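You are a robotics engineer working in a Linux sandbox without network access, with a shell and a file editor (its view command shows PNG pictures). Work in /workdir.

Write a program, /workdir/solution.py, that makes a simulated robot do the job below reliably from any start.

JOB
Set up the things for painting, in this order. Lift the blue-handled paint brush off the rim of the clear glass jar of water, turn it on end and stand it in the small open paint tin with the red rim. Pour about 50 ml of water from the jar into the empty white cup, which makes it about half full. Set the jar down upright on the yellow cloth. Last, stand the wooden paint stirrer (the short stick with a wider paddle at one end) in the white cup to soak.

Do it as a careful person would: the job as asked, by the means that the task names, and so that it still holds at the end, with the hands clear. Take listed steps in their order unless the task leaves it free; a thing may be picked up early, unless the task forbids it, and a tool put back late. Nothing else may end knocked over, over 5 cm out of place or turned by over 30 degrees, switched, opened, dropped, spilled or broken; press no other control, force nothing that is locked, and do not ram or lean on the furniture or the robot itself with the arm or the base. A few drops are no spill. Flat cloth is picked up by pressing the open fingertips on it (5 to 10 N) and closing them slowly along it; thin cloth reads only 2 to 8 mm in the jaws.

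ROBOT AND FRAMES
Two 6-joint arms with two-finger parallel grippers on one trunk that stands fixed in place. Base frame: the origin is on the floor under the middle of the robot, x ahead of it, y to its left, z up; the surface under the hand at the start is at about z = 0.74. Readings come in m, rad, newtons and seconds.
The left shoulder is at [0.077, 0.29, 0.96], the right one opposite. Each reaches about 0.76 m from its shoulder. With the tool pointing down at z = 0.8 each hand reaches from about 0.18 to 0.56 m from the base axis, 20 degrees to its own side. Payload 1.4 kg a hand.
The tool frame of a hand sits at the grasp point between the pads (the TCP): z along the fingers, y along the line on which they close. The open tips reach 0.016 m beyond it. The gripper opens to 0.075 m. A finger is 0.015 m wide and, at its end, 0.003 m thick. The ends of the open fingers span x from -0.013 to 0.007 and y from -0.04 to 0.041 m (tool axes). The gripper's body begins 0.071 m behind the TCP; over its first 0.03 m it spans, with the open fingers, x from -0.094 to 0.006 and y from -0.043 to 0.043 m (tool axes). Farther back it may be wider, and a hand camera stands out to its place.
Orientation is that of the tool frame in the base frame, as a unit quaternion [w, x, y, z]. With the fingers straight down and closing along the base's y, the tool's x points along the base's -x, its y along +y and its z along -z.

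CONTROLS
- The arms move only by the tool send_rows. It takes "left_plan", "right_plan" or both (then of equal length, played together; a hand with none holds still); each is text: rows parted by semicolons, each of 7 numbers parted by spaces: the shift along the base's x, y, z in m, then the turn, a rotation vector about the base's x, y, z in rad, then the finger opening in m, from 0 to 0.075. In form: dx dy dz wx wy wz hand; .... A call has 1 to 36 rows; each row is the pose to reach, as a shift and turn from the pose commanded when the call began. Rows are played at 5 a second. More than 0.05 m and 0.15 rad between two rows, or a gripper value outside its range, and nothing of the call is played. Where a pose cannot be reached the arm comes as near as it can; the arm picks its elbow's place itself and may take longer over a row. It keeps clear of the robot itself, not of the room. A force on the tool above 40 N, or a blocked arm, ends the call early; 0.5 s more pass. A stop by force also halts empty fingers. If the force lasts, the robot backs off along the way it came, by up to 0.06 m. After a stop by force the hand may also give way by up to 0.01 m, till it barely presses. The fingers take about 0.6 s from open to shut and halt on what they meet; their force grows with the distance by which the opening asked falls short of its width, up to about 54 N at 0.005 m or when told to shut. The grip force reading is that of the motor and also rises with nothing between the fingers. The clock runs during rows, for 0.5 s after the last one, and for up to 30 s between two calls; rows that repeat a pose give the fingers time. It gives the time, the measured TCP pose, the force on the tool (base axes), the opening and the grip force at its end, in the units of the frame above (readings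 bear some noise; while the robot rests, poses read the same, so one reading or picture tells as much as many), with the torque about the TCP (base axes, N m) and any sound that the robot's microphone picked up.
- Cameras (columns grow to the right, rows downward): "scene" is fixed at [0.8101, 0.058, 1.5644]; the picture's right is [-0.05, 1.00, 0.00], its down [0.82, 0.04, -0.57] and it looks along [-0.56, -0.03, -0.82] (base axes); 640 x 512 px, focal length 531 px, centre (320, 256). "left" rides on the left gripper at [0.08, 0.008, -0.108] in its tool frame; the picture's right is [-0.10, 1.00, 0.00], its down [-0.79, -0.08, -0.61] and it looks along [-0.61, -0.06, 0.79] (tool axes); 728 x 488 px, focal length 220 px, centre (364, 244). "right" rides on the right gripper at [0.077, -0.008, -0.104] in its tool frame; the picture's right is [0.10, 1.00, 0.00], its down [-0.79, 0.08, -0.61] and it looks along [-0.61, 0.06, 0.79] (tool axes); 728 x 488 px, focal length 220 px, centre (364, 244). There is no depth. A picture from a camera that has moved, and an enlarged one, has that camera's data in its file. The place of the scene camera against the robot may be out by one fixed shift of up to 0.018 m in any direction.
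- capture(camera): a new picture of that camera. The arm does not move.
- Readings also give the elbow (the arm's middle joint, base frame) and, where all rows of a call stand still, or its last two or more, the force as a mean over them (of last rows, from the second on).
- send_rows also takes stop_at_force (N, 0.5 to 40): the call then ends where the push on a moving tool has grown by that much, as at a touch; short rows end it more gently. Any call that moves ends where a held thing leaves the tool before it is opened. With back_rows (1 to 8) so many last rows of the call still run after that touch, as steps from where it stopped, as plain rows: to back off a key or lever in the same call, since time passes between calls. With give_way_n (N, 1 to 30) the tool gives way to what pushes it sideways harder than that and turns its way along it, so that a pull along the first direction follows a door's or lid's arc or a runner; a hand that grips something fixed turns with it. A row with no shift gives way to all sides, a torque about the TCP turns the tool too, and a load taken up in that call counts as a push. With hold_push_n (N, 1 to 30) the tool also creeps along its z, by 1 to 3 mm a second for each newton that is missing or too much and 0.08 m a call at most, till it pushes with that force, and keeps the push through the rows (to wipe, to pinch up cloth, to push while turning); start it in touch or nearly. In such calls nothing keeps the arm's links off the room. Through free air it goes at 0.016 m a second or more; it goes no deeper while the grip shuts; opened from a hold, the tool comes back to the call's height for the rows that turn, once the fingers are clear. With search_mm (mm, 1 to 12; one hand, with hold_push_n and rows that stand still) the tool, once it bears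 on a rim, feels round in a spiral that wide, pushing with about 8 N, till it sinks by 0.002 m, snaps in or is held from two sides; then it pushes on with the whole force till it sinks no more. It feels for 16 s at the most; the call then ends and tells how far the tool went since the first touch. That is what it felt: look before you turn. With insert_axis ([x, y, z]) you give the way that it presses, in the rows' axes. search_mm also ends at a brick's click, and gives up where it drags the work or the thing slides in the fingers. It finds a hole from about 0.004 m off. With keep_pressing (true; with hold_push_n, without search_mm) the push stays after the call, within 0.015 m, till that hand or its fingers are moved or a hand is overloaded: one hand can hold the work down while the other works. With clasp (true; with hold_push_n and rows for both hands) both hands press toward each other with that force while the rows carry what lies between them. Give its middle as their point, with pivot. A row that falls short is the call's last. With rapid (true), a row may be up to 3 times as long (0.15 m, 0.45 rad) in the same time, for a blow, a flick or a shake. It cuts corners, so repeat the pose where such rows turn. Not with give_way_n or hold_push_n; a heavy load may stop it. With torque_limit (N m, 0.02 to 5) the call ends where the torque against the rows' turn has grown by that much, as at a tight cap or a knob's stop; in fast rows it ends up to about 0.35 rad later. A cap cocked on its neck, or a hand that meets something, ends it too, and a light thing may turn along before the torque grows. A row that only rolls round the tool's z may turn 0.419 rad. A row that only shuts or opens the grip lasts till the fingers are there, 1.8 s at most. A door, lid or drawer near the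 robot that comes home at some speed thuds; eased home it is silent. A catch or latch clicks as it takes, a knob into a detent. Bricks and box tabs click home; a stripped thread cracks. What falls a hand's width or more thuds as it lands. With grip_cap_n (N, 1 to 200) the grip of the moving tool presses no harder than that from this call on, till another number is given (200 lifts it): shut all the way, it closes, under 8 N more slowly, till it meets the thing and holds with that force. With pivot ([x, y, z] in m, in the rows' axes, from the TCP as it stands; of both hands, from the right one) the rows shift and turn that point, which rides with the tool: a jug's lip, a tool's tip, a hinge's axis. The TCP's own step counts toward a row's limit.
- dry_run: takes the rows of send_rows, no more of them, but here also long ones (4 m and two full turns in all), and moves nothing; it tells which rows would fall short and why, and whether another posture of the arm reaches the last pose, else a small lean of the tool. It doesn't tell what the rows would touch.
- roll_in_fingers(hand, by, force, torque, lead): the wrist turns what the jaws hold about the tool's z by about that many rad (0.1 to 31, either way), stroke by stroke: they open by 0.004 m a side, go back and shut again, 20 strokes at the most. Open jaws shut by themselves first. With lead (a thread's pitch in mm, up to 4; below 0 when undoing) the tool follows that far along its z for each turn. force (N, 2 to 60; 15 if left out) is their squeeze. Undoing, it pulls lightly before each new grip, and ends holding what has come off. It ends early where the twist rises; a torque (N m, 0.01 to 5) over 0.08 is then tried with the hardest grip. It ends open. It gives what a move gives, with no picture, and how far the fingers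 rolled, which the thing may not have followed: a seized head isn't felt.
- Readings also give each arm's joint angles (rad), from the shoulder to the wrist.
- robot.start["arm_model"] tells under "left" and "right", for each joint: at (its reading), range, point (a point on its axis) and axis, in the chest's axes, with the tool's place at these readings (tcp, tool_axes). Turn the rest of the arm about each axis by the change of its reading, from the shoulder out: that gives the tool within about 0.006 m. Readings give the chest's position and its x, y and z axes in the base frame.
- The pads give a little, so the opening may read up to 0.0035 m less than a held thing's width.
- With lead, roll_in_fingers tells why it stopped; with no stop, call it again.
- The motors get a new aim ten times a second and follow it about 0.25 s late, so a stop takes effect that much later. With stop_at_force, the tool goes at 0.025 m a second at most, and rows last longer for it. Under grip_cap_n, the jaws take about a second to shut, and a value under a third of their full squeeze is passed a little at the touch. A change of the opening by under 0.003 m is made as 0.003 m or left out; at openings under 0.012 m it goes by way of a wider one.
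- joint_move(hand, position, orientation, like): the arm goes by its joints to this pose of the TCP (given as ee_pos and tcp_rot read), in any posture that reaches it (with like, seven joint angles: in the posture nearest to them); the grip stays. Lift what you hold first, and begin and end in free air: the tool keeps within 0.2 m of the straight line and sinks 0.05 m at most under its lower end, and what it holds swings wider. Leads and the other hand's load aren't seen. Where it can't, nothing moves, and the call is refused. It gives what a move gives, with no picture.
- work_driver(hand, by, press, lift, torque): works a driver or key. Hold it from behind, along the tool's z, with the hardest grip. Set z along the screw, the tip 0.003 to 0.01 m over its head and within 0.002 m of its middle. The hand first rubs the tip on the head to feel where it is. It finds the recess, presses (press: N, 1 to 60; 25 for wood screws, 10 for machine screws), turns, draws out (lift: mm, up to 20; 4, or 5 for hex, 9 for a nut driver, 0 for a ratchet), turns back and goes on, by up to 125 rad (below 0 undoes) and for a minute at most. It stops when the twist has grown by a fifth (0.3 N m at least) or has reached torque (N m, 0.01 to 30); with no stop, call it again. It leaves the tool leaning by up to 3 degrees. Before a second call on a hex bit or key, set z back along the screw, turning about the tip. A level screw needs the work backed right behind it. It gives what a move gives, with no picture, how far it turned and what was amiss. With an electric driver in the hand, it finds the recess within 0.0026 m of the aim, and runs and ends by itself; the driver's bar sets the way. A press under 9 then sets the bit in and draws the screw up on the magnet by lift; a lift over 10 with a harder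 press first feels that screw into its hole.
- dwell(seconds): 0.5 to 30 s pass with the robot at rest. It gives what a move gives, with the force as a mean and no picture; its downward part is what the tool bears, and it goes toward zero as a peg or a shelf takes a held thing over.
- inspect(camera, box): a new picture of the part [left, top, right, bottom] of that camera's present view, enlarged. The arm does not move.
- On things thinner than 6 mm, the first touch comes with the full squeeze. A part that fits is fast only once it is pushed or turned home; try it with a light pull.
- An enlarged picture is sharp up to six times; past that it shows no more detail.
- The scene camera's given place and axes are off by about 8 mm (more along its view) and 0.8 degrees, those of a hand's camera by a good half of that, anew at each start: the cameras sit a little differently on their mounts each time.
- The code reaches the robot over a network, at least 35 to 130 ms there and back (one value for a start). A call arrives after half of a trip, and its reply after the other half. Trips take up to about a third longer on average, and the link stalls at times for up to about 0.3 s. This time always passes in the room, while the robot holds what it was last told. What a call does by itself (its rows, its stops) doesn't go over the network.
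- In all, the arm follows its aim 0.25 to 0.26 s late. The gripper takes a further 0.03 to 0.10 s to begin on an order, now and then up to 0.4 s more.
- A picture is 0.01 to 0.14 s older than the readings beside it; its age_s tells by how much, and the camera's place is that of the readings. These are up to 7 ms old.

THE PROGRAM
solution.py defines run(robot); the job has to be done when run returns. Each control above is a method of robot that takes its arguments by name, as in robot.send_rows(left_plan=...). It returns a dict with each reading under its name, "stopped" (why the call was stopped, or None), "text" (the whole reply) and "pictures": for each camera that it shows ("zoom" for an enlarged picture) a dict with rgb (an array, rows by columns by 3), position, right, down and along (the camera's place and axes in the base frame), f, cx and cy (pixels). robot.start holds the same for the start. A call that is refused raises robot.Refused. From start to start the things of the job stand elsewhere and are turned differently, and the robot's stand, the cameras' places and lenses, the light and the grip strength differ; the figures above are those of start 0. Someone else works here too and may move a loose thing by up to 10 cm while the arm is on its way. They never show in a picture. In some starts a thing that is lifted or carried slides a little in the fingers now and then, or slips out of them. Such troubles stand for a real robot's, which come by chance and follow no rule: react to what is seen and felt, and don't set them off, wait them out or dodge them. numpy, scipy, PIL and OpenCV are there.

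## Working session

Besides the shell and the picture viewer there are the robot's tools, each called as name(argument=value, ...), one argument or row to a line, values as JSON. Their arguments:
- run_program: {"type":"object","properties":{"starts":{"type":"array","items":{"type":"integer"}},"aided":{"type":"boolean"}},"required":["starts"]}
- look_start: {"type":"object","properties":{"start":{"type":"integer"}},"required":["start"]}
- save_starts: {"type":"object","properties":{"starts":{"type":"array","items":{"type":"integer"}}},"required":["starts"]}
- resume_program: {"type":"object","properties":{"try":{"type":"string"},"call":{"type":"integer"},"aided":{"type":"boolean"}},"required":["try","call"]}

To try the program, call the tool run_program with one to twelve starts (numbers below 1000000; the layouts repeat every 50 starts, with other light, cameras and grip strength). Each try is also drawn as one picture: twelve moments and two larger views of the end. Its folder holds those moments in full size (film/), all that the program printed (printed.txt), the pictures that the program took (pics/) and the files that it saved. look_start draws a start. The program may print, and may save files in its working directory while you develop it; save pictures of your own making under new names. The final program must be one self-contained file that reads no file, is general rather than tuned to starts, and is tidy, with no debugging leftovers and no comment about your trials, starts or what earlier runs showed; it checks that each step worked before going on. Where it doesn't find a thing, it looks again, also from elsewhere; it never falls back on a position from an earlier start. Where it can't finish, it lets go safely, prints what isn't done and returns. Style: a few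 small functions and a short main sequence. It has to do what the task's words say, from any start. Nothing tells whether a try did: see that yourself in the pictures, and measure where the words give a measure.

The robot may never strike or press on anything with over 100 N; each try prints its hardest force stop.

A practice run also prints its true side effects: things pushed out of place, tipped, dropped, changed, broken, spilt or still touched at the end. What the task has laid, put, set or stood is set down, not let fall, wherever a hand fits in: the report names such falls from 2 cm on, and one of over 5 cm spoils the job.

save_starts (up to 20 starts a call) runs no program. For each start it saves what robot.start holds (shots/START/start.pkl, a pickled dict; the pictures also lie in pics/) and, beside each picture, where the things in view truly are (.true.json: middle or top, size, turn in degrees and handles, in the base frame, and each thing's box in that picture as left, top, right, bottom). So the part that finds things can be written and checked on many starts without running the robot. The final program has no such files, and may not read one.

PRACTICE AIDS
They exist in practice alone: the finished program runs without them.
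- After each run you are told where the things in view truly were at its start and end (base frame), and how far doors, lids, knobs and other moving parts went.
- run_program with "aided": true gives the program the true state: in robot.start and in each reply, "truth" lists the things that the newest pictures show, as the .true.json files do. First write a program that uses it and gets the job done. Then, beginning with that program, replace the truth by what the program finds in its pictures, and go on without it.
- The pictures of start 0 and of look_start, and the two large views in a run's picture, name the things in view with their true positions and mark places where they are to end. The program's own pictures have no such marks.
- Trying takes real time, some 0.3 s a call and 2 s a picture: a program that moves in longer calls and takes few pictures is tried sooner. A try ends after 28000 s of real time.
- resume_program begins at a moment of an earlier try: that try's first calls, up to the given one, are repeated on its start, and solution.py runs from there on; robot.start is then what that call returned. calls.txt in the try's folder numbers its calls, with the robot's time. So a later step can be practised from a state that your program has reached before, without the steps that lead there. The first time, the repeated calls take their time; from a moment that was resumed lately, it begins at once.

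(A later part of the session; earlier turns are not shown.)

```bash
cd /workdir/dev; cat parts/70_plan.py parts/80_sticks.py
```

```text
# ---------------------------------------------------------------- planning
#
# Parts of the robot are balls (x, y, z, radius) in the frames of the tool and the links.

FINGER = np.array([(0.006, 0.015, 0.0015), (-0.012, 0.015, 0.0015), (0.005, 0.0, 0.003), (-0.02, 0.0, 0.003),
                   (0.002, -0.02, 0.006), (-0.034, -0.018, 0.006), (-0.002, -0.045, 0.01), (-0.05, -0.036, 0.008),
                   (-0.068, -0.047, 0.009), (-0.085, -0.057, 0.011)])     # x, z and half the thickness
PALM = np.array([(x, y, -0.08, 0.02) for x in (-0.078, -0.044, -0.01) for y in (-0.04, 0, 0.04)]
                + [(-0.044, 0, -0.115, 0.035), (-0.044, 0, -0.16, 0.04),
                   (0.087, 0, -0.118, 0.019), (0.05, 0, -0.125, 0.012), (0.02, 0, -0.13, 0.012)])
WRIST = np.array([(0, 0, 0, 0.045), (-0.06, 0, 0.074, 0.038)])
FOREARM = np.array([(0, 0, 0, 0.05), (-0.06, 0, 0.06, 0.04), (-0.06, 0, 0.12, 0.04), (-0.06, 0, 0.18, 0.04)])
UPPER_ARM = np.array([(0, 0, 0, 0.055), (0, 0, 0.08, 0.04), (0, 0, 0.16, 0.04)])
TRUNK = np.array([(0.06, y, 0.89, 0.05) for y in (-0.3, 0.3)] + [(0, 0, z, 0.045) for z in np.arange(0.9, 1.4, 0.07)])
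SIDEWAYS = 0.52     # tall things may stand farther out than this
AMPLE = 0.025       # a clearance that leaves nothing to be wished


def hand_balls(opening):
    x, z, half = FINGER.T
    return np.vstack([np.c_[x, side * (opening / 2 + half), z, half] for side in (-1, 1)] + [PALM])


def placed(*parts):
    """Centres and radii of balls, given as pairs of poses and the balls that ride on them."""
    return (np.concatenate([apply(pose, balls[:, :3]) for pose, balls in parts], -2),
            np.concatenate([balls[:, 3] for _, balls in parts]))


def bodies(arm, with_camera):
    """The arm as it stands, as groups of balls whose outlines cover it."""
    links, hand = arm.links(arm.joints), hand_balls(arm.width)
    groups = [(links[-1], balls) for balls in np.split(hand, [10, 20, 29, 31])[:4 + with_camera]]
    groups += [(links[3], WRIST), (links[2], FOREARM), (links[1], UPPER_ARM)]
    return [placed(group) for group in groups]


def apart(centres, radii, others, other_radii):
    """The least gap between two sets of balls."""
    squares = (centres ** 2).sum(-1)[..., None] + (others ** 2).sum(-1)[..., None, :] \
        - 2 * centres @ np.swapaxes(others, -1, -2)
    return (np.sqrt(np.maximum(squares, 0)) - radii[:, None] - other_radii).min((-1, -2))


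def from_beam(points):
    """From points to the beam that carries the arms."""
    return np.hypot(np.maximum(points[..., 0] - 0.16, 0), np.maximum(abs(points[..., 2] - 0.83) - 0.03, 0))


def room(bench, arm, joints, opening, held=None, spare=()):
    """The clearance of an arm, and of what it holds, from everything but the spared things."""
    links, stated, other = arm.links(joints), chain(arm.stated_base, joints), bench.rig.other(arm)
    parts = [(links[-1], hand_balls(opening)), (links[3], WRIST)]
    if held:
        parts.append((links[-1] @ held[1], np.c_[held[0].skin, np.full(len(held[0].skin), 0.002)]))
    centres, radii = placed(*parts)
    may_touch = np.where(radii < 0.007, AMPLE - 0.003, 0)
    nearest = np.min([bench.distance(centres, spare), centres[..., 2] - BENCH + may_touch, from_beam(centres),
                      np.maximum(SIDEWAYS - abs(centres[..., 1]), centres[..., 2] - 1.06)], 0) - radii
    read, read_radii = placed((stated[-1], hand_balls(opening)), (stated[3], WRIST))
    allowed = 2 * (from_beam(read) - read_radii - 0.01)      # the robot's own guard goes by its readings
    idle = other.links(other.joints)
    robot = placed((idle[-1], hand_balls(other.opening)[[0, 9, 10, 19, 24, 29, 30, 31]]), (idle[3], WRIST),
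                   (idle[2], FOREARM), (idle[1], UPPER_ARM), (np.eye(4), TRUNK))
    return np.min([nearest.min(-1), allowed.min(-1), apart(centres, radii, *robot) - 0.01,
                   apart(centres, radii, *placed((links[1], UPPER_ARM)))], 0)


def merit(bench, arm, tools, opening, held=None, spare=()):
    """The clearance at tool poses, counted up to what is ample and less near the joints' limits."""
    joints = arm.solve(tools)
    value = AMPLE * np.minimum(leeway(joints) / rad(18), 1)
    reached = np.argwhere(value > 0)
    for first in range(0, len(reached), 2000):
        part = tuple(reached[first:first + 2000].T)
        own = held and (held[0], np.broadcast_to(held[1], tools.shape)[part])
        value[part] = np.minimum(value[part], room(bench, arm, joints[part], opening, own, spare))
    return value


def ways(arm, goal, level):
    """Paths of joints to a pose, over the top at several heights; if level, the tool turns evenly."""
    start, home = arm.pose(), PARK * arm.mirror()
    climb = goal[2, 3] - start[2, 3]
    for lift, out, even in itertools.product((0, 0.03, 0.06, 0.1, 0.15), (0, 0.05), (0, 1)):
        up = slide(out, 0, lift + even * max(climb, 0)) @ start
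        over = raised(goal, lift + even * max(-climb, 0))
        rise, sink = arm.solve(between(start, up, 8)), arm.solve(between(over, goal, 8))
        yield np.vstack([rise, arm.solve(between(up, over, 30)), sink])
        if not level:
            yield np.vstack([rise, np.linspace(rise[-1], sink[0], 30), sink])
            yield np.vstack([rise, np.linspace(rise[-1], home, 20), np.linspace(home, sink[0], 20), sink])


def travel(bench, arm, goal, speed=1.0, spare=()):
    """Takes the hand to a pose by a short way that keeps clear of everything."""
    best, least = None, np.inf
    for path in ways(arm, goal, level=bool(arm.held) and arm.held[0] is JAR):
        if (leeway(path) > min(0, leeway(arm.joints) - 0.01)).all():
            clear = room(bench, arm, path, arm.opening, arm.held, spare)
            steps = abs(np.diff(path, axis=0)).max(1)
            cost = steps @ (1 + (np.maximum(0.045 - clear[1:], 0) / 0.007) ** 2)
            if cost < least and clear.min() > min(0.006, clear[0], clear[-1]) - 0.002:
                best, least = path, cost
    if best is None:
        raise Trouble(f'the {arm.name} arm finds no clear way')
    arm.follow(best, speed)


def park(bench, arm):
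    if abs(arm.joints - PARK * arm.mirror()).max() > 0.05:
        travel(bench, arm, arm.links(PARK * arm.mirror())[-1])


# ---------------------------------------------------------------- picking up

def opening_for(shape):
    return 0.034 if shape.colour else OPEN


def approach(grasp):
    """The poses through which a hand goes to a grasp and lifts off from it."""
    return np.stack([backed(grasp, 0.08), backed(grasp, 0.04), grasp, raised(grasp, 0.04)], -3)


def pick_up(bench, arm, shape, grasp):
    """Goes to a thing, looks at it again from close by, grips it and lifts it."""
    planned = bench.places[shape]
    grasp = inv(planned) @ grasp
    arm.opening = opening_for(shape)
    travel(bench, arm, backed(planned @ grasp, 0.08))
    for distance in (0.05, 0.004):
        tool = bench.confirm(shape) @ grasp
        on_bench = tool[2, 3] < BENCH + 0.02
        arm.reach(raised(backed(tool, distance - 0.004), 0.003 * on_bench), 0.4)
    if on_bench:
        arm.grip(0.02)
        arm.touch_down(0.012)
    arm.grip(0)
    if not shape.least_width < arm.width < 2 * shape.radius + 0.005:
        let_go(arm, opening_for(shape))
        raise Retry(f'the fingers missed the {shape.name}')
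    arm.held = shape, inv(arm.pose()) @ bench.places.pop(shape)
    arm.line(raised(arm.pose(), 0.04), 0.3)


def check_grip(bench, arm):
    """Looks how the held thing sits in the fingers now; tells whether it could be seen."""
    (shape, grip), tool = arm.held, arm.pose()
    views = bench.close_views(shape, tool @ grip)
    pose = refine(views, shape, tool @ grip, tool, np.array([0.015, 0.002, 0.015, 0.01, 0.3, 0.01]))
    score = certainty(views, shape, pose)[0]
    if score >= shape.enough:
        arm.held = shape, inv(tool) @ pose
    return score >= shape.enough


def tool_for(arm, pose):
    """Where the tool must be to bring the held thing to a pose."""
    return pose @ inv(arm.held[1])


def let_go(arm, opening):
    """Opens the fingers and draws them back."""
    if arm.held:
        arm.grip(min(arm.width + 0.008, opening))
    arm.held = None
    arm.grip(opening)
    arm.line(backed(arm.pose(), 0.07), 0.4)


# ---------------------------------------------------------------- standing a stick in a vessel

LEAN = {TIN: rad(30), CUP: rad(25)}     # a little short of how a stick comes to rest in each
FLOOR = 0.010                           # height of a stick's foot when it is let go
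HEADINGS = rad(np.arange(0, 360, 15))


def stick_grasps(stick, place, backs, slants):
    """Grasps this far from the handle's end, slanting toward the foot, and what counts against each."""
    back, slant, roll, flip = grid(backs, rad(slants), rad([-20, -10, 0, 10, 20]), [0, np.pi])
    tools = (place @ slide(z=stick.length - back) @ spin(2, roll) @ spin(1, -np.pi / 2 - slant)
             @ spin(2, flip) @ slide(0.003, 0, -0.004))
    sunk = np.maximum(BENCH + 0.001 - apply(tools, hand_balls(0.008)[[0, 1, 10, 11], :3])[..., 2].min(-1), 0)
    against = np.where(sunk > 0, 0.008 * abs(slant) + 0.06 * roll ** 2, 0.004 * abs(slant - rad(30)) + 0.01 * abs(roll))
    return raised(tools, sunk), against + 0.1 * abs(back - 0.034)


def rated_grasps(bench, stick, place, backs, slants):
    """Merit, cost, arm and tool pose of each grasp of a stick that is in reach, best first."""
    tools, against = stick_grasps(stick, place, backs, slants)
    options = []
    for arm in bench.rig.arms:
        values = merit(bench, arm, approach(tools), opening_for(stick), spare=[stick]).min(1)
        options += [(value, cost, arm, tool) for value, cost, tool in zip(values, against, tools) if value > 0]
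    return sorted(options, key=lambda option: option[1] - option[0])


def stances(vessel, place, heading, twist):
    """A stick over a vessel, at its rim, on its floor, and leaning in it."""
    lean, height = np.array([rad(15)] * 3 + [LEAN[vessel]]), 0.45 * (vessel.length - FLOOR)
    out = (np.array([vessel.length + 0.02 - FLOOR, vessel.length - FLOOR, 0, 0]) - height) / np.cos(lean)
    heading, twist = np.asarray(heading)[..., None], np.asarray(twist)[..., None]
    return frame(place[:3, 3] + (FLOOR + height) * Z) @ spin(2, heading) @ spin(1, lean) @ slide(z=out) @ spin(2, twist)


def best_stance(bench, arm, stick, grip, vessel):
    """The merit and poses of the best way to stand a stick so gripped in the vessel."""
    heading, twist = grid(HEADINGS, [0, np.pi])
    poses = stances(vessel, bench.places[vessel], heading, twist)
    tools = poses @ inv(grip)
    tools = np.concatenate([tools, backed(tools[:, -1:], 0.07)], 1)
    value = merit(bench, arm, tools, opening_for(stick), spare=[stick]).min(1)
    if JAR in bench.places:
        tips = apply(poses[:, -1], [stick.length * Z])[:, 0]
        away = sum(np.linalg.norm((tips - place)[:, :2], axis=1) * weight
                   for place, weight in ((bench.places[JAR][:3, 3], 1), (arm.base()[:3, 3], 0.5)))
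        value -= 0.05 * (away.max() - away) * (value > 0.008)
    return value.max(), poses[value.argmax()]


def best_stick_grasp(bench, stick, vessel):
    """The merit, arm and grasp with which a stick is best picked up and stood in the vessel."""
    place, best = bench.places[stick], (-1, 0, None, None)
    for value, cost, arm, tool in rated_grasps(bench, stick, place, [0.014, 0.024, 0.034, 0.046], [-10, 0, 10, 20, 30, 40]):
        if value - cost > best[0]:
            value = min(value, best_stance(bench, arm, stick, inv(tool) @ place, vessel)[0] + 0.003)
            best = max(best, (value - cost, value, arm, tool), key=lambda option: option[0])
    return best[1:]


def best_shift(bench, stick):
    """An arm, a grasp and a handier resting place for a stick that cannot be taken as it lies."""
    place = bench.places[stick]
    middle = frame(stick.middle(place))
    dx, dy, turn = grid(span(0.12, 0.04), span(0.12, 0.04), rad(span(90, 30)))
    rests = slide(dx, dy) @ middle @ spin(2, turn) @ inv(middle) @ place
    skins = apply(rests, stick.skin)
    free = (bench.distance(skins, [stick]).min(1) > 0.03) & (skins[..., 0].min(1) > 0.25)
    rests, ways_off = rests[free], np.hypot(dx, dy)[free]
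    usual = rests[:, None] @ inv(place) @ stick_grasps(stick, place, [0.034], [15])[0][4:6]
    handy = np.max([merit(bench, arm, approach(usual), opening_for(stick), spare=[stick]).min(2).max(1)
                    for arm in bench.rig.arms], 0)
    best = (0, None, None, None)
    for value, cost, arm, tool in rated_grasps(bench, stick, place, np.arange(0.01, stick.length, 0.02), span(30, 15))[:12]:
        values = np.minimum(handy, merit(bench, arm, approach(rests @ inv(place) @ tool), opening_for(stick), spare=[stick]).min(1))
        values = np.minimum(values, value + 0.005) - 0.02 * ways_off
        if len(values) and values.max() > best[0]:
            best = values.max(), arm, tool, rests[values.argmax()]
    if not best[1]:
        raise Trouble(f'no hand can get at the {stick.name}')
    return best[1:]


def shift(bench, stick):
    """Lays a stick down where it can be taken by its handle."""
    arm, grasp, rest = best_shift(bench, stick)
    park(bench, bench.rig.other(arm))
    pick_up(bench, arm, stick, grasp)
    travel(bench, arm, tool_for(arm, raised(rest, 0.04)), 0.6)
    arm.reach(tool_for(arm, raised(rest, 0.004)), 0.3)
    arm.touch_down(0.012)
    bench.places[stick] = rest
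    let_go(arm, opening_for(stick))


def put_in(bench, arm, vessel):
    """Turns the held stick on end, lowers it into the vessel, leans it over and lets go."""
    stick, planned = arm.held[0], bench.find(vessel)
    value, poses = best_stance(bench, arm, *arm.held, vessel)
    if value <= 0:
        raise Trouble(f'the {stick.name} cannot be brought to the {vessel.name}')
    travel(bench, arm, tool_for(arm, raised(poses[0], 0.01)))
    poses = inv(planned) @ poses
    for pose in poses[:2]:
        check_grip(bench, arm)
        arm.reach(tool_for(arm, bench.confirm(vessel) @ pose), 0.3)
    for pose in poses[2:]:
        arm.reach(tool_for(arm, bench.places[vessel] @ pose), 0.25, within=0.003)
    bench.places[stick] = arm.pose() @ arm.held[1]
    let_go(arm, opening_for(stick))


def stands_in(bench, stick, vessel):
    """Whether the stick is seen to rise out of the vessel; notes how it leans."""
    middle = raised(bench.find(vessel), 0.45 * vessel.length + 0.004)
    upright = middle @ slide(z=-0.45 * vessel.length / np.cos(LEAN[vessel]))
    views = bench.close_views(stick, upright)
    heading, lean = grid(rad(np.arange(0, 360, 3)), rad(np.arange(10, 50, 1.5)))
    poses = middle @ spin(2, heading) @ spin(1, lean) @ inv(middle) @ upright
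    pose = poses[best_of(views, stick.edges, poses, 0.003)[0]]
    bench.places[stick] = refine(views, stick, pose, middle, np.array([0.006, 0.006, 0.006, 0.08, 0.08, 0]))
    return certainty(views, stick, bench.places[stick])[0] >= 0.7 * stick.enough


def stand_in(bench, stick, vessel):
    """Picks a stick up, unless a hand has it already, and stands it in a vessel."""
    arm = holder(bench, stick)
    if not arm:
        bench.find(vessel)
        bench.find(stick)
        value, arm, grasp = best_stick_grasp(bench, stick, vessel)
        if value < 0.008:
            shift(bench, stick)
            raise Retry(f'the {stick.name} had to be laid where it is easier to take')
        park(bench, bench.rig.other(arm))
        pick_up(bench, arm, stick, grasp)
    put_in(bench, arm, vessel)
    if not stands_in(bench, stick, vessel):
        del bench.places[stick]
        raise Retry(f'the {stick.name} has not stayed in the {vessel.name}')
    park(bench, arm)


def holder(bench, shape):
    return next((arm for arm in bench.rig.arms if arm.held and arm.held[0] is shape), None)
```

```bash
cd /workdir/dev; cat parts/85_jar.py parts/90_main.py dbg.py lib.py show.py fake.py
```

```text
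# ---------------------------------------------------------------- the jar

BORE, LIP, JAR_FLOOR = 0.0295, 0.0265, 0.003
TILTS = rad([15, 30, 45, 60, 75])


def water_in_jar(views, pose):
    """The millilitres in an upright jar, from the ring of the water's surface."""
    heights = np.arange(0.015, 0.072, 0.0002)
    scores = np.mean([fits(view, [arc(BORE, 0, 0, 175, 'line')], pose @ slide(z=heights), 0.0008)[0] for view in views], 0)
    return 1e6 * np.pi * BORE ** 2 * (heights[scores.argmax()] - JAR_FLOOR)


def tilt_that_leaves(millilitres):
    """The tilt at which the jar holds just so much."""
    across, height = grid(span(BORE, 0.0005), np.arange(JAR_FLOOR, JAR.length, 0.0005) + 0.00025)
    radius = np.interp(height, [0.07, 0.082], [BORE, LIP])
    chord = 2 * np.sqrt(np.maximum(radius ** 2 - across ** 2, 0))
    tilts = rad(np.arange(90, 0, -0.5))[:, None]
    below = (height - JAR.length) * np.cos(tilts) < (across - LIP) * np.sin(tilts)
    return np.interp(millilitres, 1e6 * 0.0005 ** 2 * (below @ chord), tilts[:, 0])


def pouring(cup, way, tilt):
    """Poses of the jar with its lip over the cup, just high enough to clear the cup's rim.

    The way is the heading of the pour, and how far the jar is turned about itself from it.
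    """
    height = np.minimum((0.011 + 0.018 * np.cos(tilt)) / np.sin(np.maximum(tilt, 0.01)), JAR.length + 0.015)
    return (frame(cup[:3, 3]) @ spin(2, way[0]) @ slide(-0.009, 0, CUP.length + height)
            @ spin(1, tilt) @ slide(-0.028, 0, -JAR.length) @ spin(2, way[1]))


def best_pour(bench, arm, grip):
    """The merit of the best way to pour with the jar so gripped, and that way."""
    way = np.array(grid(HEADINGS, rad(span(90, 30))))
    tools = pouring(bench.places[CUP], way[..., None], TILTS) @ inv(grip)
    values = np.minimum(merit(bench, arm, tools, 2 * JAR.radius, spare=[JAR]),
                        merit(bench, arm, tools, 2 * JAR.radius, (JAR, grip), spare=[JAR, CUP])).min(1)
    values = central(values.reshape(len(HEADINGS), -1)).ravel() - 0.003 * abs(way[1])
    return values.max(), way[:, values.argmax()]


def central(values):
    """Merits by heading, with a slight gain for having good neighbours."""
    return values + 0.1 * (values > 0) * np.minimum(np.roll(values, 1, 0), np.roll(values, -1, 0)).clip(0)


def best_rest(bench, arm, grip, cloth):
    """The merit and pose of the best place on the cloth for the jar so gripped."""
    spots, insets = cloth
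    which, heading = grid(np.argsort(-insets)[:40], HEADINGS)
    poses = frame(spots[which]) @ spin(2, heading)
    values = merit(bench, arm, approach(poses @ inv(grip)), OPEN, spare=[JAR]).min(1)
    values -= 0.15 * (insets.max() - insets[which]) * (values > 0.009)
    return values.max(), poses[values.argmax()]


def best_jar_grasp(bench, cloth):
    """The arm and grasp with which the jar is best poured from and set on the cloth."""
    place, options = frame(bench.places[JAR][:3, 3]), []
    for arm, down, flip in itertools.product(bench.rig.arms, rad([31, 37, 45, 55]), (0, np.pi)):
        grasp = slide(z=0.048) @ spin(1, np.pi / 2 + down) @ spin(2, flip) @ slide(0.003, 0, 0)
        values = central(merit(bench, arm, approach(place @ spin(2, HEADINGS) @ grasp), OPEN, spare=[JAR]).min(1))
        if values.max() > 0:
            stages = [values.max(), best_pour(bench, arm, inv(grasp))[0], best_rest(bench, arm, inv(grasp), cloth)[0]]
            options.append((min(stages) + 0.1 * sum(stages), min(stages), arm, HEADINGS[values.argmax()], grasp))
    _, value, arm, heading, grasp = max(options, key=lambda option: option[0], default=(0, 0, None, 0, None))
    if value <= 0:
        raise Trouble('no hand can take the jar to the cup and the cloth')
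    bench.places[JAR] = place @ spin(2, heading)
    return arm, bench.places[JAR] @ grasp


def take_jar(bench):
    """The arm that holds the jar, after picking it up if need be."""
    arm = holder(bench, JAR)
    if not arm:
        bench.find(CUP)
        bench.find(JAR)
        arm, grasp = best_jar_grasp(bench, bench.find_cloth())
        bench.water = water_in_jar(bench.close_views(JAR, bench.places[JAR]), bench.places[JAR])
        park(bench, bench.rig.other(arm))
        pick_up(bench, arm, JAR, grasp)
    return arm


def pour(bench):
    arm = take_jar(bench)
    planned = bench.find(CUP)
    value, way = best_pour(bench, arm, arm.held[1])
    travel(bench, arm, tool_for(arm, pouring(planned, way, rad(10))), 0.6)
    check_grip(bench, arm)
    bench.confirm(CUP)
    tilt = rad(10)
    first, last = tilt_that_leaves(bench.water), tilt_that_leaves(bench.water - 50)
    print('water', bench.water, np.degrees([first, last]))
    for goal in np.r_[first - rad(8), np.linspace(first - rad(2), last, 6), rad(10)]:
        arm.follow(arm.solve(tool_for(arm, pouring(bench.places[CUP], way, np.linspace(tilt, goal, 15)))), 0.3)
        tilt = goal
        bench.rig.robot.dwell(seconds=2)
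        print('tilt %.1f %.1f' % (np.degrees(goal), np.degrees(np.arccos((arm.pose() @ arm.held[1])[2, 2]))))
        bench.close_views(CUP, raised(bench.places[CUP], 0.02))


def set_jar_down(bench):
    arm = take_jar(bench)
    value, pose = best_rest(bench, arm, arm.held[1], bench.find_cloth())
    travel(bench, arm, tool_for(arm, raised(pose, 0.04)), 0.6)
    check_grip(bench, arm)
    arm.reach(tool_for(arm, raised(pose, 0.006)), 0.3)
    print('touch', arm.touch_down(0.03), (arm.pose() @ arm.held[1])[:3, 3])
    bench.places[JAR] = pose
    let_go(arm, OPEN)
    bench.find(JAR)
    print('water left', water_in_jar(bench.close_views(JAR, bench.places[JAR]), bench.places[JAR]))
    park(bench, arm)


# ---------------------------------------------------------------- the job

STEPS = [('stand the brush in the tin', lambda bench: stand_in(bench, BRUSH, TIN)),
         ('pour 50 ml of water into the cup', pour),
         ('set the jar on the cloth', set_jar_down),
         ('stand the stirrer in the cup', lambda bench: stand_in(bench, STIRRER, CUP))]


def persist(step, bench):
    for _ in range(6):
        try:
            return step(bench)
        except Retry as reason:
            print(f'{reason}; trying again')
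    raise Trouble('it went wrong too often')


def survey(rig):
    bench = Bench(rig)
    for shape in (TIN, CUP, BRUSH):
        bench.find(shape)
    bench.places[JAR] = slide(*BRUSH.middle(bench.places[BRUSH])[:2], BENCH)
    for shape in (JAR, STIRRER):
        bench.find(shape)
    bench.map_clutter()
    return bench


def run(robot):
    rig = Rig(robot)
    calibrate(rig)
    bench = survey(rig)
    for name, step in STEPS:
        persist(step, bench)
        print('done:', name)


# ===== debug wrapper
import pickle,time,traceback,os,builtins
np.set_printoptions(precision=1,suppress=True,linewidth=200)
LOG=open('log.txt','w'); ST={'truth':{},'n':0,'views':[],'clock':0,'t0':time.time()}
def log(*a): builtins.print(' '.join(' '.join(['%.0f'%ST['clock']]+[str(x) for x in a]).replace('array','').replace('[ ','[').split()),file=LOG,flush=True)
def print(*a): log('PRINT',*a); builtins.print(*a)
NAMES={'cup':'mixing cup','tin':'paint pot','jar':'water jar','brush':'paint brush','stirrer':'paint stirrer'}
class Spy:
    def __init__(s,r): s.r=r; s.start=r.start; s.Refused=r.Refused; s.calls=0
    def __getattr__(s,k):
        def f(**kw):
            r=getattr(s.r,k)(**kw); s.calls+=1; ST['clock']=r.get('clock',ST['clock']); ST['calls']=s.calls
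            for t in r.get('truth') or []: ST['truth'][t['name']]=t
            if r.get('stopped'): log('STOPPED',r['stopped'])
            if 'sound' in r or 'thud' in r['text']: log('SOUND',r.get('sound'))
            return r
        return f
_look=Rig.look
def look(self,arm=None,at=None,size=0.1):
    v=_look(self,arm,at,size); v.n=ST['n']; ST['n']+=1; v.cam=arm.name if arm else 'scene'
    if self.bench_view is not None and hasattr(self,'cal'):
        cv2.imwrite('v%03d.jpg'%v.n,np.clip(v.rgb[:,:,::-1],0,255).astype(np.uint8),[1,97]); ST['views'].append(dict(n=v.n,lens=v.lens,pose=v.pose,cam=v.cam,clock=ST['clock']))
    return v
Rig.look=look
_cert=certainty; _refine=refine; FITS=[]
def refine(views,shape,pose,about,spread):
    p=_refine(views,shape,pose,about,spread); FITS.append(dict(views=[v.n for v in views],shape=shape.name,prior=pose,about=about,spread=spread,pose=p,each=[0],tools=[a.pose() for a in ST['rig'].arms])); return p
def certainty(views,shape,p):
    r=_cert(views,shape,p); t=ST['truth'].get(NAMES[shape.name]); f=[f for f in FITS if f['pose'] is p][-1]
    sh,tu=gap(f['prior'],p); each=[_cert([v],shape,p) for v in views]; f.update(truth=t,each=[r[0]],seen=r[1])
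    log('fit',shape.name,'v%d'%views[0].n,'%.2f/%.1f'%r,'('+' '.join('%s%.0f/%.0f'%(v.cam[0],100*e[0]*max(e[1],.6)/max(e[1],.01),10*e[1]) for v,e in zip(views,each))+')','d',sh*1e3,'%.0f'%np.degrees(np.linalg.norm(tu)),'tilt %.0f'%np.degrees(np.arccos(np.clip(p[2,2],-1,1))),'err',(shape.middle(p)-t['centre'])*1e3 if t else '',t and t['tilt'])
    return r
_views=Bench.views
def views(self,*a):
    V=_views(self,*a)
    for v in V: cv2.imwrite('o%03d.png'%v.n,(v.open*255).astype(np.uint8))
    return V
Bench.views=views
def wrap(name,owner=None,res=lambda r,*a:''):
    f=getattr(owner,name) if owner else globals()[name]
    def g(*a,**k):
        t=time.time(); r=f(*a,**k); log(name,'#%d'%ST.get('calls',0),res(r,*a),'(%.0fs)'%(time.time()-t)); return r
    setattr(owner,name,g) if owner else globals().__setitem__(name,g)
wrap('reach',Arm,lambda r,a,t,*_:(a.name,gap(a.pose(),t)[0]*1e3,'w%.1f'%(a.width*1e3),a.force))
wrap('grip',Arm,lambda r,a,*_:'w%.1f'%(a.width*1e3))
wrap('touch_down',Arm,lambda r,a,*_:(r,a.pose()[:3,3]*1e3,a.force))
wrap('travel',None,lambda r,b,a,*_:(a.name,np.degrees(a.joints)))
wrap('best_stick_grasp',None,lambda r,*_:r[1] and (round(r[0],3),r[1].name,np.degrees(r[1].solve(r[2]))))
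wrap('best_jar_grasp',None,lambda r,*_:(r[0].name,np.degrees(r[0].solve(r[1])),'down %.0f'%np.degrees(np.arcsin(-r[1][2,2]))))
_cal=calibrate
def calibrate(rig):
    ST['rig']=rig; _cal(rig); rig.cal=True; log('calibrated #%d'%ST['calls'],'%.0fs'%(time.time()-ST['t0']),[len(s['pixels'][0]) for s in rig.sightings])
    pickle.dump(dict(errors=[rig.arms[0].errors,rig.arms[1].errors,rig.scene_errors]),open('cal.pkl','wb'))
_run=run
def run(robot):
    try: _run(Spy(robot))
    except Exception: print(traceback.format_exc()[-330:])
    pickle.dump(dict(views=ST['views'],fits=FITS),open('dbg.pkl','wb')); log('end %.0fs'%(time.time()-ST['t0']))
import glob,pickle,json,time,sys,os
exec(''.join(open(f).read() for f in sorted(glob.glob('/workdir/dev/parts/*.py'))))
np.set_printoptions(precision=2,suppress=True,linewidth=200)
def tool(az,down,roll=0): return spin(2,rad(az))@spin(1,rad(90+down))@spin(2,rad(roll))
def dv(d):
    v=View({'rgb':d['rgb'],'f':1,'cx':0,'cy':0},d['pose']); v.lens=d['lens']; return v
def bgr(v): return np.clip(v.rgb[:,:,::-1],0,255).astype(np.uint8).copy()
def sheet(ims,cols,name='m0.png',size=None):
    h,w=size or (max(i.shape[0] for i in ims),max(i.shape[1] for i in ims)); rows=(len(ims)+cols-1)//cols
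    S=np.zeros((rows*h,cols*w,3),np.uint8)
    for k,i in enumerate(ims):
        if size: f=min(h/i.shape[0],w/i.shape[1]); i=cv2.resize(i,(int(i.shape[1]*f),int(i.shape[0]*f)),interpolation=cv2.INTER_AREA)
        S[k//cols*h:k//cols*h+i.shape[0],k%cols*w:k%cols*w+i.shape[1]]=i
    cv2.imwrite('/workdir/dev/'+name,S)
def draw(im,v,shape,pose,col=(0,255,0),k=1):
    foot,axis=pose[:3,3],pose[:3,2]
    ac=unit(np.cross(v.eye-foot,axis)); B=np.stack([axis,ac,np.cross(axis,ac)])
    for p,n,t in shape.edges:
        for u in v.project(foot+p@B): cv2.circle(im,(int(round((u[0]+.5)*k*4-2)),int(round((u[1]+.5)*k*4-2))),5,col,-1,cv2.LINE_AA,2)
    return im

def truth(s,cam='scene'):
    d=json.load(open(glob.glob(f'/workdir/shots/{s}/pics/*{cam}.true.json')[0])); d=d if isinstance(d,list) else d.get('things',d)
    return {t['name']:t for t in d}
def startview(s,cam='scene'):
    p=pickle.load(open(f'/workdir/shots/{s}/start.pkl','rb'))['pictures'][cam]; return View(p,stated_pose(p),colour_cast(View(p,stated_pose(p))))
NAMES={'cup':'mixing cup','tin':'paint pot','jar':'water jar','brush':'paint brush','stirrer':'paint stirrer'}
SH={s.name:s for s in (CUP,TIN,JAR,BRUSH,STIRRER)}
class Run:
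    def __init__(s,name):
        s.dir=glob.glob(f'/workdir/runs/{name}')[0]; d=pickle.load(open(s.dir+'/dbg.pkl','rb')); s.meta={v['n']:v for v in d['views']}; s.fits=d['fits']
    def view(s,n):
        m=s.meta[n]; v=dv(dict(rgb=cv2.imread(s.dir+'/v%03d.jpg'%n)[:,:,::-1],pose=m['pose'],lens=m['lens'])); v.cam=m['cam']; o=cv2.imread(s.dir+'/o%03d.png'%n,0); v.open=v.open if o is None else o.astype(np.float32)/255; return v
    def show(s,ns,over=True):
        out=[]
        for n in ns:
            v=s.view(n); im=bgr(v); im=cv2.drawContours(im,cv2.findContours((v.open==0).astype(np.uint8),cv2.RETR_LIST,2)[0],-1,(255,0,255),1) if over else im; F=[f for f in s.fits if n in f['views']]
            if F and over: f=max(F,key=lambda f:max(f['each'])); draw(im,v,SH[f['shape']],f['pose'])
            cv2.putText(im,'%d %s'%(n,v.cam),(5,30),0,1,(0,255,255),2); out.append(im)
        return out
exec(open('/workdir/dev/lib.py').read())
ims=[]
for a in sys.argv[2:]:
    r,ns=a.split(':'); ims+=Run(r).show(eval('['+ns+']'),not os.environ.get('PLAIN'))
c=int(sys.argv[1]); w=min(1600//c,640); sheet(ims,c,size=(int(w*0.75),w))
# offline planner test on the saved layouts
exec(open('/workdir/dev/lib.py').read())
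class R: pass
def world(s):
    r=R(); r.start=pickle.load(open(f'/workdir/shots/{s}/start.pkl','rb')); rig=Rig(r); T=truth(s); b=Bench(rig)
    for a in rig.arms:
        a.joints=PARK*a.mirror()
        def follow(path,speed=1,a=a):
            assert np.isfinite(path).all(); a.joints=path[-1]; a.last=path
        a.follow=follow
    for sh in (CUP,TIN,JAR): b.places[sh]=frame(T[NAMES[sh.name]]['centre'][:2]+[BENCH])
    c=T['paint brush']; b.places[BRUSH]=lying(BRUSH,c['centre'],rad(c['yaw']))
    c=T['paint stirrer']; b.places[STIRRER]=lying(STIRRER,c['centre'],rad(c['yaw']))
    if b.places[BRUSH][1,2]<0: b.places[BRUSH]=lying(BRUSH,T['paint brush']['centre'],rad(T['paint brush']['yaw']+180))
    near=np.full(PLAN.shape[:2],1.0)
    for n,t in T.items():
        if n not in NAMES.values() and 'size' in t:
            L=apply(inv(frame(t['centre'])@spin(2,rad(t['yaw']))),PLAN); near=np.minimum(near,np.hypot(*[np.maximum(abs(L[...,k])-t['size'][k]/2,0) for k in(0,1)]))
    b.clutter=near
    c=T['yellow duster']['centre']; P=PLAN[::10,::10]; ins=0.1-np.linalg.norm((P-c)[...,:2],axis=-1); b.cloth=P[ins>.048],ins[ins>.048]
    return b
def go(b,a,goal):
    travel(b,a,goal); return room(b,a,a.last,a.opening,a.held).min()*1e3
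def stick(b,st,ve):
    pre=''; val,a,g=best_stick_grasp(b,st,ve)
    if val<0.008:
        a,g,rest=best_shift(b,st); a.opening=0.034; pre='SHIFT(%.0f)%s %.0f '%(val*1e3,a.name[0],merit(b,a,approach(g),0.034,spare=[st]).min()*1e3); go(b,a,backed(g,0.08)); a.held=st,inv(g)@b.places.pop(st); a.joints=a.solve(raised(g,0.04))
        pre+='(%.0f) '%go(b,a,tool_for(a,raised(rest,0.04))); a.held=None; b.places[st]=rest; go(b,a,a.links(PARK*a.mirror())[-1]); val,a,g=best_stick_grasp(b,st,ve)
    a.opening=0.034; m=merit(b,a,approach(g),0.034,spare=[st]).min()
    r1=go(b,a,backed(g,0.08)); a.held=st,inv(g)@b.places.pop(st); a.joints=a.solve(raised(g,0.04))
    v,P=best_stance(b,a,*a.held,ve); r2=go(b,a,tool_for(a,raised(P[0],0.01))); t=tool_for(a,P[-1]); a.joints=a.solve(backed(t,0.07)); a.held=None
    b.places[st]=P[-1]; r3=go(b,a,a.links(PARK*a.mirror())[-1])
    return pre+f"{a.name[0]} r{np.degrees(np.arcsin(g[2,1])):.0f} sl{np.degrees(np.arccos(-g[2,2])):.0f} {m*1e3:.0f}/{v*1e3:.0f} ({min(r1,r2,r3):.0f})"
def jar(b):
    a,g=best_jar_grasp(b,b.cloth); a.opening=OPEN; m=merit(b,a,approach(g),OPEN,spare=[JAR]).min(); hd=np.degrees(np.arctan2(g[1,2],g[0,2]))
    r1=go(b,a,backed(g,0.08)); a.held=JAR,inv(g)@b.places.pop(JAR); a.joints=a.solve(raised(g,0.04))
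    v,h=best_pour(b,a,a.held[1]); r2=go(b,a,tool_for(a,pouring(b.places[CUP],h,rad(10))))
    w,p=best_rest(b,a,a.held[1],b.cloth); r3=go(b,a,tool_for(a,raised(p,0.04))); a.joints=a.solve(backed(tool_for(a,p),0.07)); a.held=None; b.places[JAR]=p
    r4=go(b,a,a.links(PARK*a.mirror())[-1])
    return f"{a.name[0]} dn{np.degrees(np.arcsin(-g[2,2])):.0f}{'f' if g[2,0]>0 else ''} hd{hd:.0f},{np.degrees(h[0]):.0f},{np.degrees(h[1]):.0f} {m*1e3:.0f}/{v*1e3:.0f}/{w*1e3:.0f} ({min(r1,r2,r3,r4):.0f})"
if __name__=='__main__':
  for s in eval(sys.argv[1]):
    t=time.time(); out=[]
    try:
        b=world(s); out.append(stick(b,BRUSH,TIN)); out.append(jar(b))
        p=b.places[STIRRER]; out.append(stick(b,STIRRER,CUP))
        m=frame(STIRRER.middle(p)); b.places[STIRRER]=m@spin(2,np.pi)@inv(m)@p; out.append(stick(b,STIRRER,CUP))
    except (Trouble,KeyError) as e: out.append('!! '+repr(e))
    print(s,' | '.join(out),'%.0fs'%(time.time()-t),flush=True)
```

run_program(
  starts=[0,5,16],
  aided=true,
)

```text
start 0: the program ran to its end; ended at 346 s after 297 calls; force stops 0; side effects: spilled 4 ml or g; something was spilt; picture: runs/010_start0/film.png
truly, at the start (base frame, m): paint brush middle [0.406, 0.071, 0.83], turned -90.0 degrees; paint pot middle [0.415, 0.186, 0.763], turned 24.0 degrees; water jar middle [0.405, 0.07, 0.782], turned -90.0 degrees; mixing cup middle [0.372, -0.047, 0.77], turned 180.0 degrees; yellow duster middle [0.623, 0.106, 0.74], its own corners [[0.523, 0.21, 0.741], [0.517, 0.012, 0.741], [0.716, 0.006, 0.742], [0.722, 0.203, 0.741]], 100% lying open; paint stirrer middle [0.242, -0.168, 0.744], turned -148.0 degrees; model skip middle [0.53, -0.045, 0.763], turned 0.0 degrees; spare wheel middle [0.52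, -0.295, 0.751], turned -90.0 degrees; model timber middle [0.585, -0.188, 0.747], turned -85.0 degrees; model timber middle [0.61, -0.125, 0.747], turned -104.0 degrees; model timber middle [0.6, -0.21, 0.747], turned -86.0 degrees
truly, at the end (base frame, m): paint brush middle [0.438, 0.216, 0.807], turned -127.0 degrees; paint pot middle [0.415, 0.186, 0.763], turned 24.0 degrees; water jar middle [0.624, 0.103, 0.783], turned -93.0 degrees; mixing cup middle [0.372, -0.047, 0.77], turned 180.0 degrees; yellow duster middle [0.623, 0.106, 0.74], its own corners [[0.523, 0.21, 0.741], [0.517, 0.012, 0.741], [0.716, 0.006, 0.742], [0.722, 0.203, 0.741]], 100% lying open; paint stirrer middle [0.376, -0.03, 0.798], turned -96.0 degrees; near cab door middle [0.225, -0.595, 0.899], turned to 0.0 degrees (shut 0.0, open 80.0); far cab door middle [0.399, -0.595, 0.899], turned to 0.0 degrees (shut 0.0, open 80.0); model truck middle [0.312, -0.807, 0.885], turned -90.0 degrees; stray screw middle [0.48, 0.305, 0.742], turned -35.0 degrees; spare wheel middle [0.52, -0.295, 0.751], turned -90.0 degrees; green battery middle [0.53, -0.4, 0.75], turned -86.0 degrees
truly, parts that move: far cab door turns from 0 (shut) to 80 (open) degrees: 0 at the start, 0 to 0 on the way, 0 at the end; near cab door turns from 0 (shut) to 80 (open) degrees: 0 at the start, 0 to 0 on the way, 0 at the end
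done: stand the brush in the tin
water 146.54084596375762 [46.5 60.6]
tilt 38.5 37.4
tilt 44.5 44.3
tilt 47.8 47.3
tilt 51.0 50.8
tilt 54.2 54.2
tilt 57.4 57.0
tilt 60.6 60.4
tilt 10.0 11.2
done: pour 50 ml of water into the cup
touch True [0.6 0.1 0.7]
water left 117.01395909046313
done: set the jar on the cloth
the stirrer is not where it was; trying again
done: stand the stirrer in the cup

start 5: the program ran to its end; ended at 244 s after 202 calls; force stops 0; side effects: brush is still touched; picture: runs/010_start5/film.png
truly, at the start (base frame, m): paint brush middle [0.406, 0.021, 0.83], turned -90.0 degrees; paint pot middle [0.352, 0.266, 0.763], turned -3.0 degrees; water jar middle [0.405, 0.02, 0.782], turned -90.0 degrees; mixing cup middle [0.4, -0.064, 0.77], turned -139.0 degrees; yellow duster middle [0.623, 0.056, 0.74], its own corners [[0.523, 0.16, 0.741], [0.517, -0.038, 0.741], [0.716, -0.044, 0.742], [0.722, 0.153, 0.741]], 100% lying open; paint stirrer middle [0.317, -0.207, 0.744], turned -95.0 degrees; model skip middle [0.53, -0.095, 0.763], turned 0.0 degrees; spare floor panel middle [0.545, 0.35, 0.744], turned -90.0 degrees; model timber middle [0.585, -0.238, 0.747], turned -85.0 degrees
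truly, at the end (base frame, m): paint brush middle [0.41, 0.021, 0.875], turned -87.0 degrees; paint pot middle [0.352, 0.266, 0.763], turned -3.0 degrees; water jar middle [0.405, 0.02, 0.782], turned -90.0 degrees; mixing cup middle [0.4, -0.064, 0.77], turned -139.0 degrees; yellow duster middle [0.623, 0.056, 0.74], its own corners [[0.523, 0.16, 0.741], [0.517, -0.038, 0.741], [0.716, -0.044, 0.742], [0.722, 0.153, 0.741]], 100% lying open; paint stirrer middle [0.317, -0.207, 0.744], turned -95.0 degrees; model skip middle [0.53, -0.095, 0.763], turned 0.0 degrees; spare floor panel middle [0.545, 0.35, 0.744], turned -90.0 degrees; cup of nuts middle [0.655, -0.085, 0.77], turned -90.0 degrees; model timber middle [0.61, -0.175, 0.747], turned -104.0 degrees; near cab door middle [0.225, -0.645, 0.899], turned to 0.0 degrees (shut 0.0, open 80.0); orange battery middle [0.76, -0.01, 0.75], turned -96.0 degrees; tail light board middle [0.775, 0.07, 0.747], turned -90.0 degrees; model timber middle [0.585, -0.238, 0.747], turned -85.0 degrees; far cab door middle [0.399, -0.645, 0.899], turned to 0.0 degrees (shut 0.0, open 80.0); purple battery middle [0.77, -0.07, 0.75], turned -81.0 degrees
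truly, parts that move: far cab door turns from 0 (shut) to 80 (open) degrees: 0 at the start, 0 to 0 on the way, 0 at the end; near cab door turns from 0 (shut) to 80 (open) degrees: 0 at the start, 0 to 0 on the way, 0 at the end
essel)
    ~~~~~~^^^^^^^^^^^^^^^^^^^^
  File "solution.py", line 1058, in put_in
    stick, planned = arm.held[0], bench.find(vessel)
                                  ~~~~~~~~~~^^^^^^^^
  File "solution.py", line 744, in find
    raise Trouble(f'the {shape.name} is not to be seen')
<run_path>.Trouble: the tin is not to be seen

start 16: the program ran to its end; ended at 317 s after 314 calls; force stops 0; side effects: none; picture: runs/010_start16/film.png
truly, at the start (base frame, m): paint brush middle [0.406, 0.121, 0.83], turned -90.0 degrees; paint pot middle [0.371, 0.197, 0.763], turned 94.0 degrees; water jar middle [0.405, 0.12, 0.782], turned -90.0 degrees; mixing cup middle [0.424, 0.011, 0.77], turned 96.0 degrees; yellow duster middle [0.623, 0.156, 0.74], its own corners [[0.523, 0.26, 0.741], [0.517, 0.062, 0.741], [0.716, 0.056, 0.742], [0.722, 0.253, 0.741]], 100% lying open; paint stirrer middle [0.344, -0.084, 0.744], turned 68.0 degrees; stray screw middle [0.48, 0.355, 0.742], turned -35.0 degrees; model skip middle [0.53, 0.005, 0.763], turned 0.0 degrees; spare floor panel middle [0.545, 0.45, 0.744], turned -90.0 degrees; spare wheel middle [0.52, -0.245, 0.751], turned -90.0 degrees; model timber middle [0.585, -0.138, 0.747], turned -85.0 degrees; model timber middle [0.61, -0.075, 0.747], turned -104.0 degrees; stray screw middle [0.464, 0.543, 0.742], turned -111.0 degrees; model timber middle [0.6, -0.16, 0.747], turned -86.0 degrees
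truly, at the end (base frame, m): paint brush middle [0.414, 0.259, 0.771], turned -125.0 degrees; paint pot middle [0.371, 0.197, 0.763], turned 94.0 degrees; water jar middle [0.405, 0.12, 0.782], turned -90.0 degrees; mixing cup middle [0.424, 0.011, 0.77], turned 96.0 degrees; yellow duster middle [0.623, 0.156, 0.74], its own corners [[0.523, 0.26, 0.741], [0.517, 0.062, 0.741], [0.716, 0.056, 0.742], [0.722, 0.253, 0.741]], 100% lying open; paint stirrer middle [0.344, -0.084, 0.744], turned 68.0 degrees; stray screw middle [0.48, 0.355, 0.742], turned -35.0 degrees; spare floor panel middle [0.545, 0.45, 0.744], turned -90.0 degrees; stray screw middle [0.464, 0.543, 0.742], turned -111.0 degrees; near cab door middle [0.225, -0.545, 0.899], turned to 0.0 degrees (shut 0.0, open 80.0); model skip middle [0.53, 0.005, 0.763], turned 0.0 degrees; far cab door middle [0.399, -0.545, 0.899], turned to 0.0 degrees (shut 0.0, open 80.0); sanding block middle [0.68, 0.515, 0.753], turned -2.0 degrees; model truck middle [0.312, -0.757, 0.885], turned -90.0 degrees; cup of nuts middle [0.655, 0.015, 0.77], turned -90.0 degrees; tail light board middle [0.775, 0.17, 0.747], turned -90.0 degrees
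truly, parts that move: near cab door turns from 0 (shut) to 80 (open) degrees: 0 at the start, 0 to 0 on the way, 0 at the end; far cab door turns from 0 (shut) to 80 (open) degrees: 0 at the start, 0 to 0 on the way, 0 at the end; truck front wheels turns from 0 (shut) to 360 (open) degrees: -0 at the start, -0 to -0 on the way, -0 at the end
the brush has not stayed in the tin; trying again
the brush is not where it was; trying again
the brush is not where it was; trying again
the brush is not where it was; trying again
the brush is not where it was; trying again
the brush is not where it was; trying again
nt call last):
  File "solution.py", line 1319, in run
    try: _run(Spy(robot))
         ~~~~^^^^^^^^^^^^
  File "solution.py", line 1260, in run
    persist(step, bench)
    ~~~~~~~^^^^^^^^^^^^^
  File "solution.py", line 1241, in persist
    raise Trouble('it went wrong too often')
<run_path>.Trouble: it went wrong too often
```

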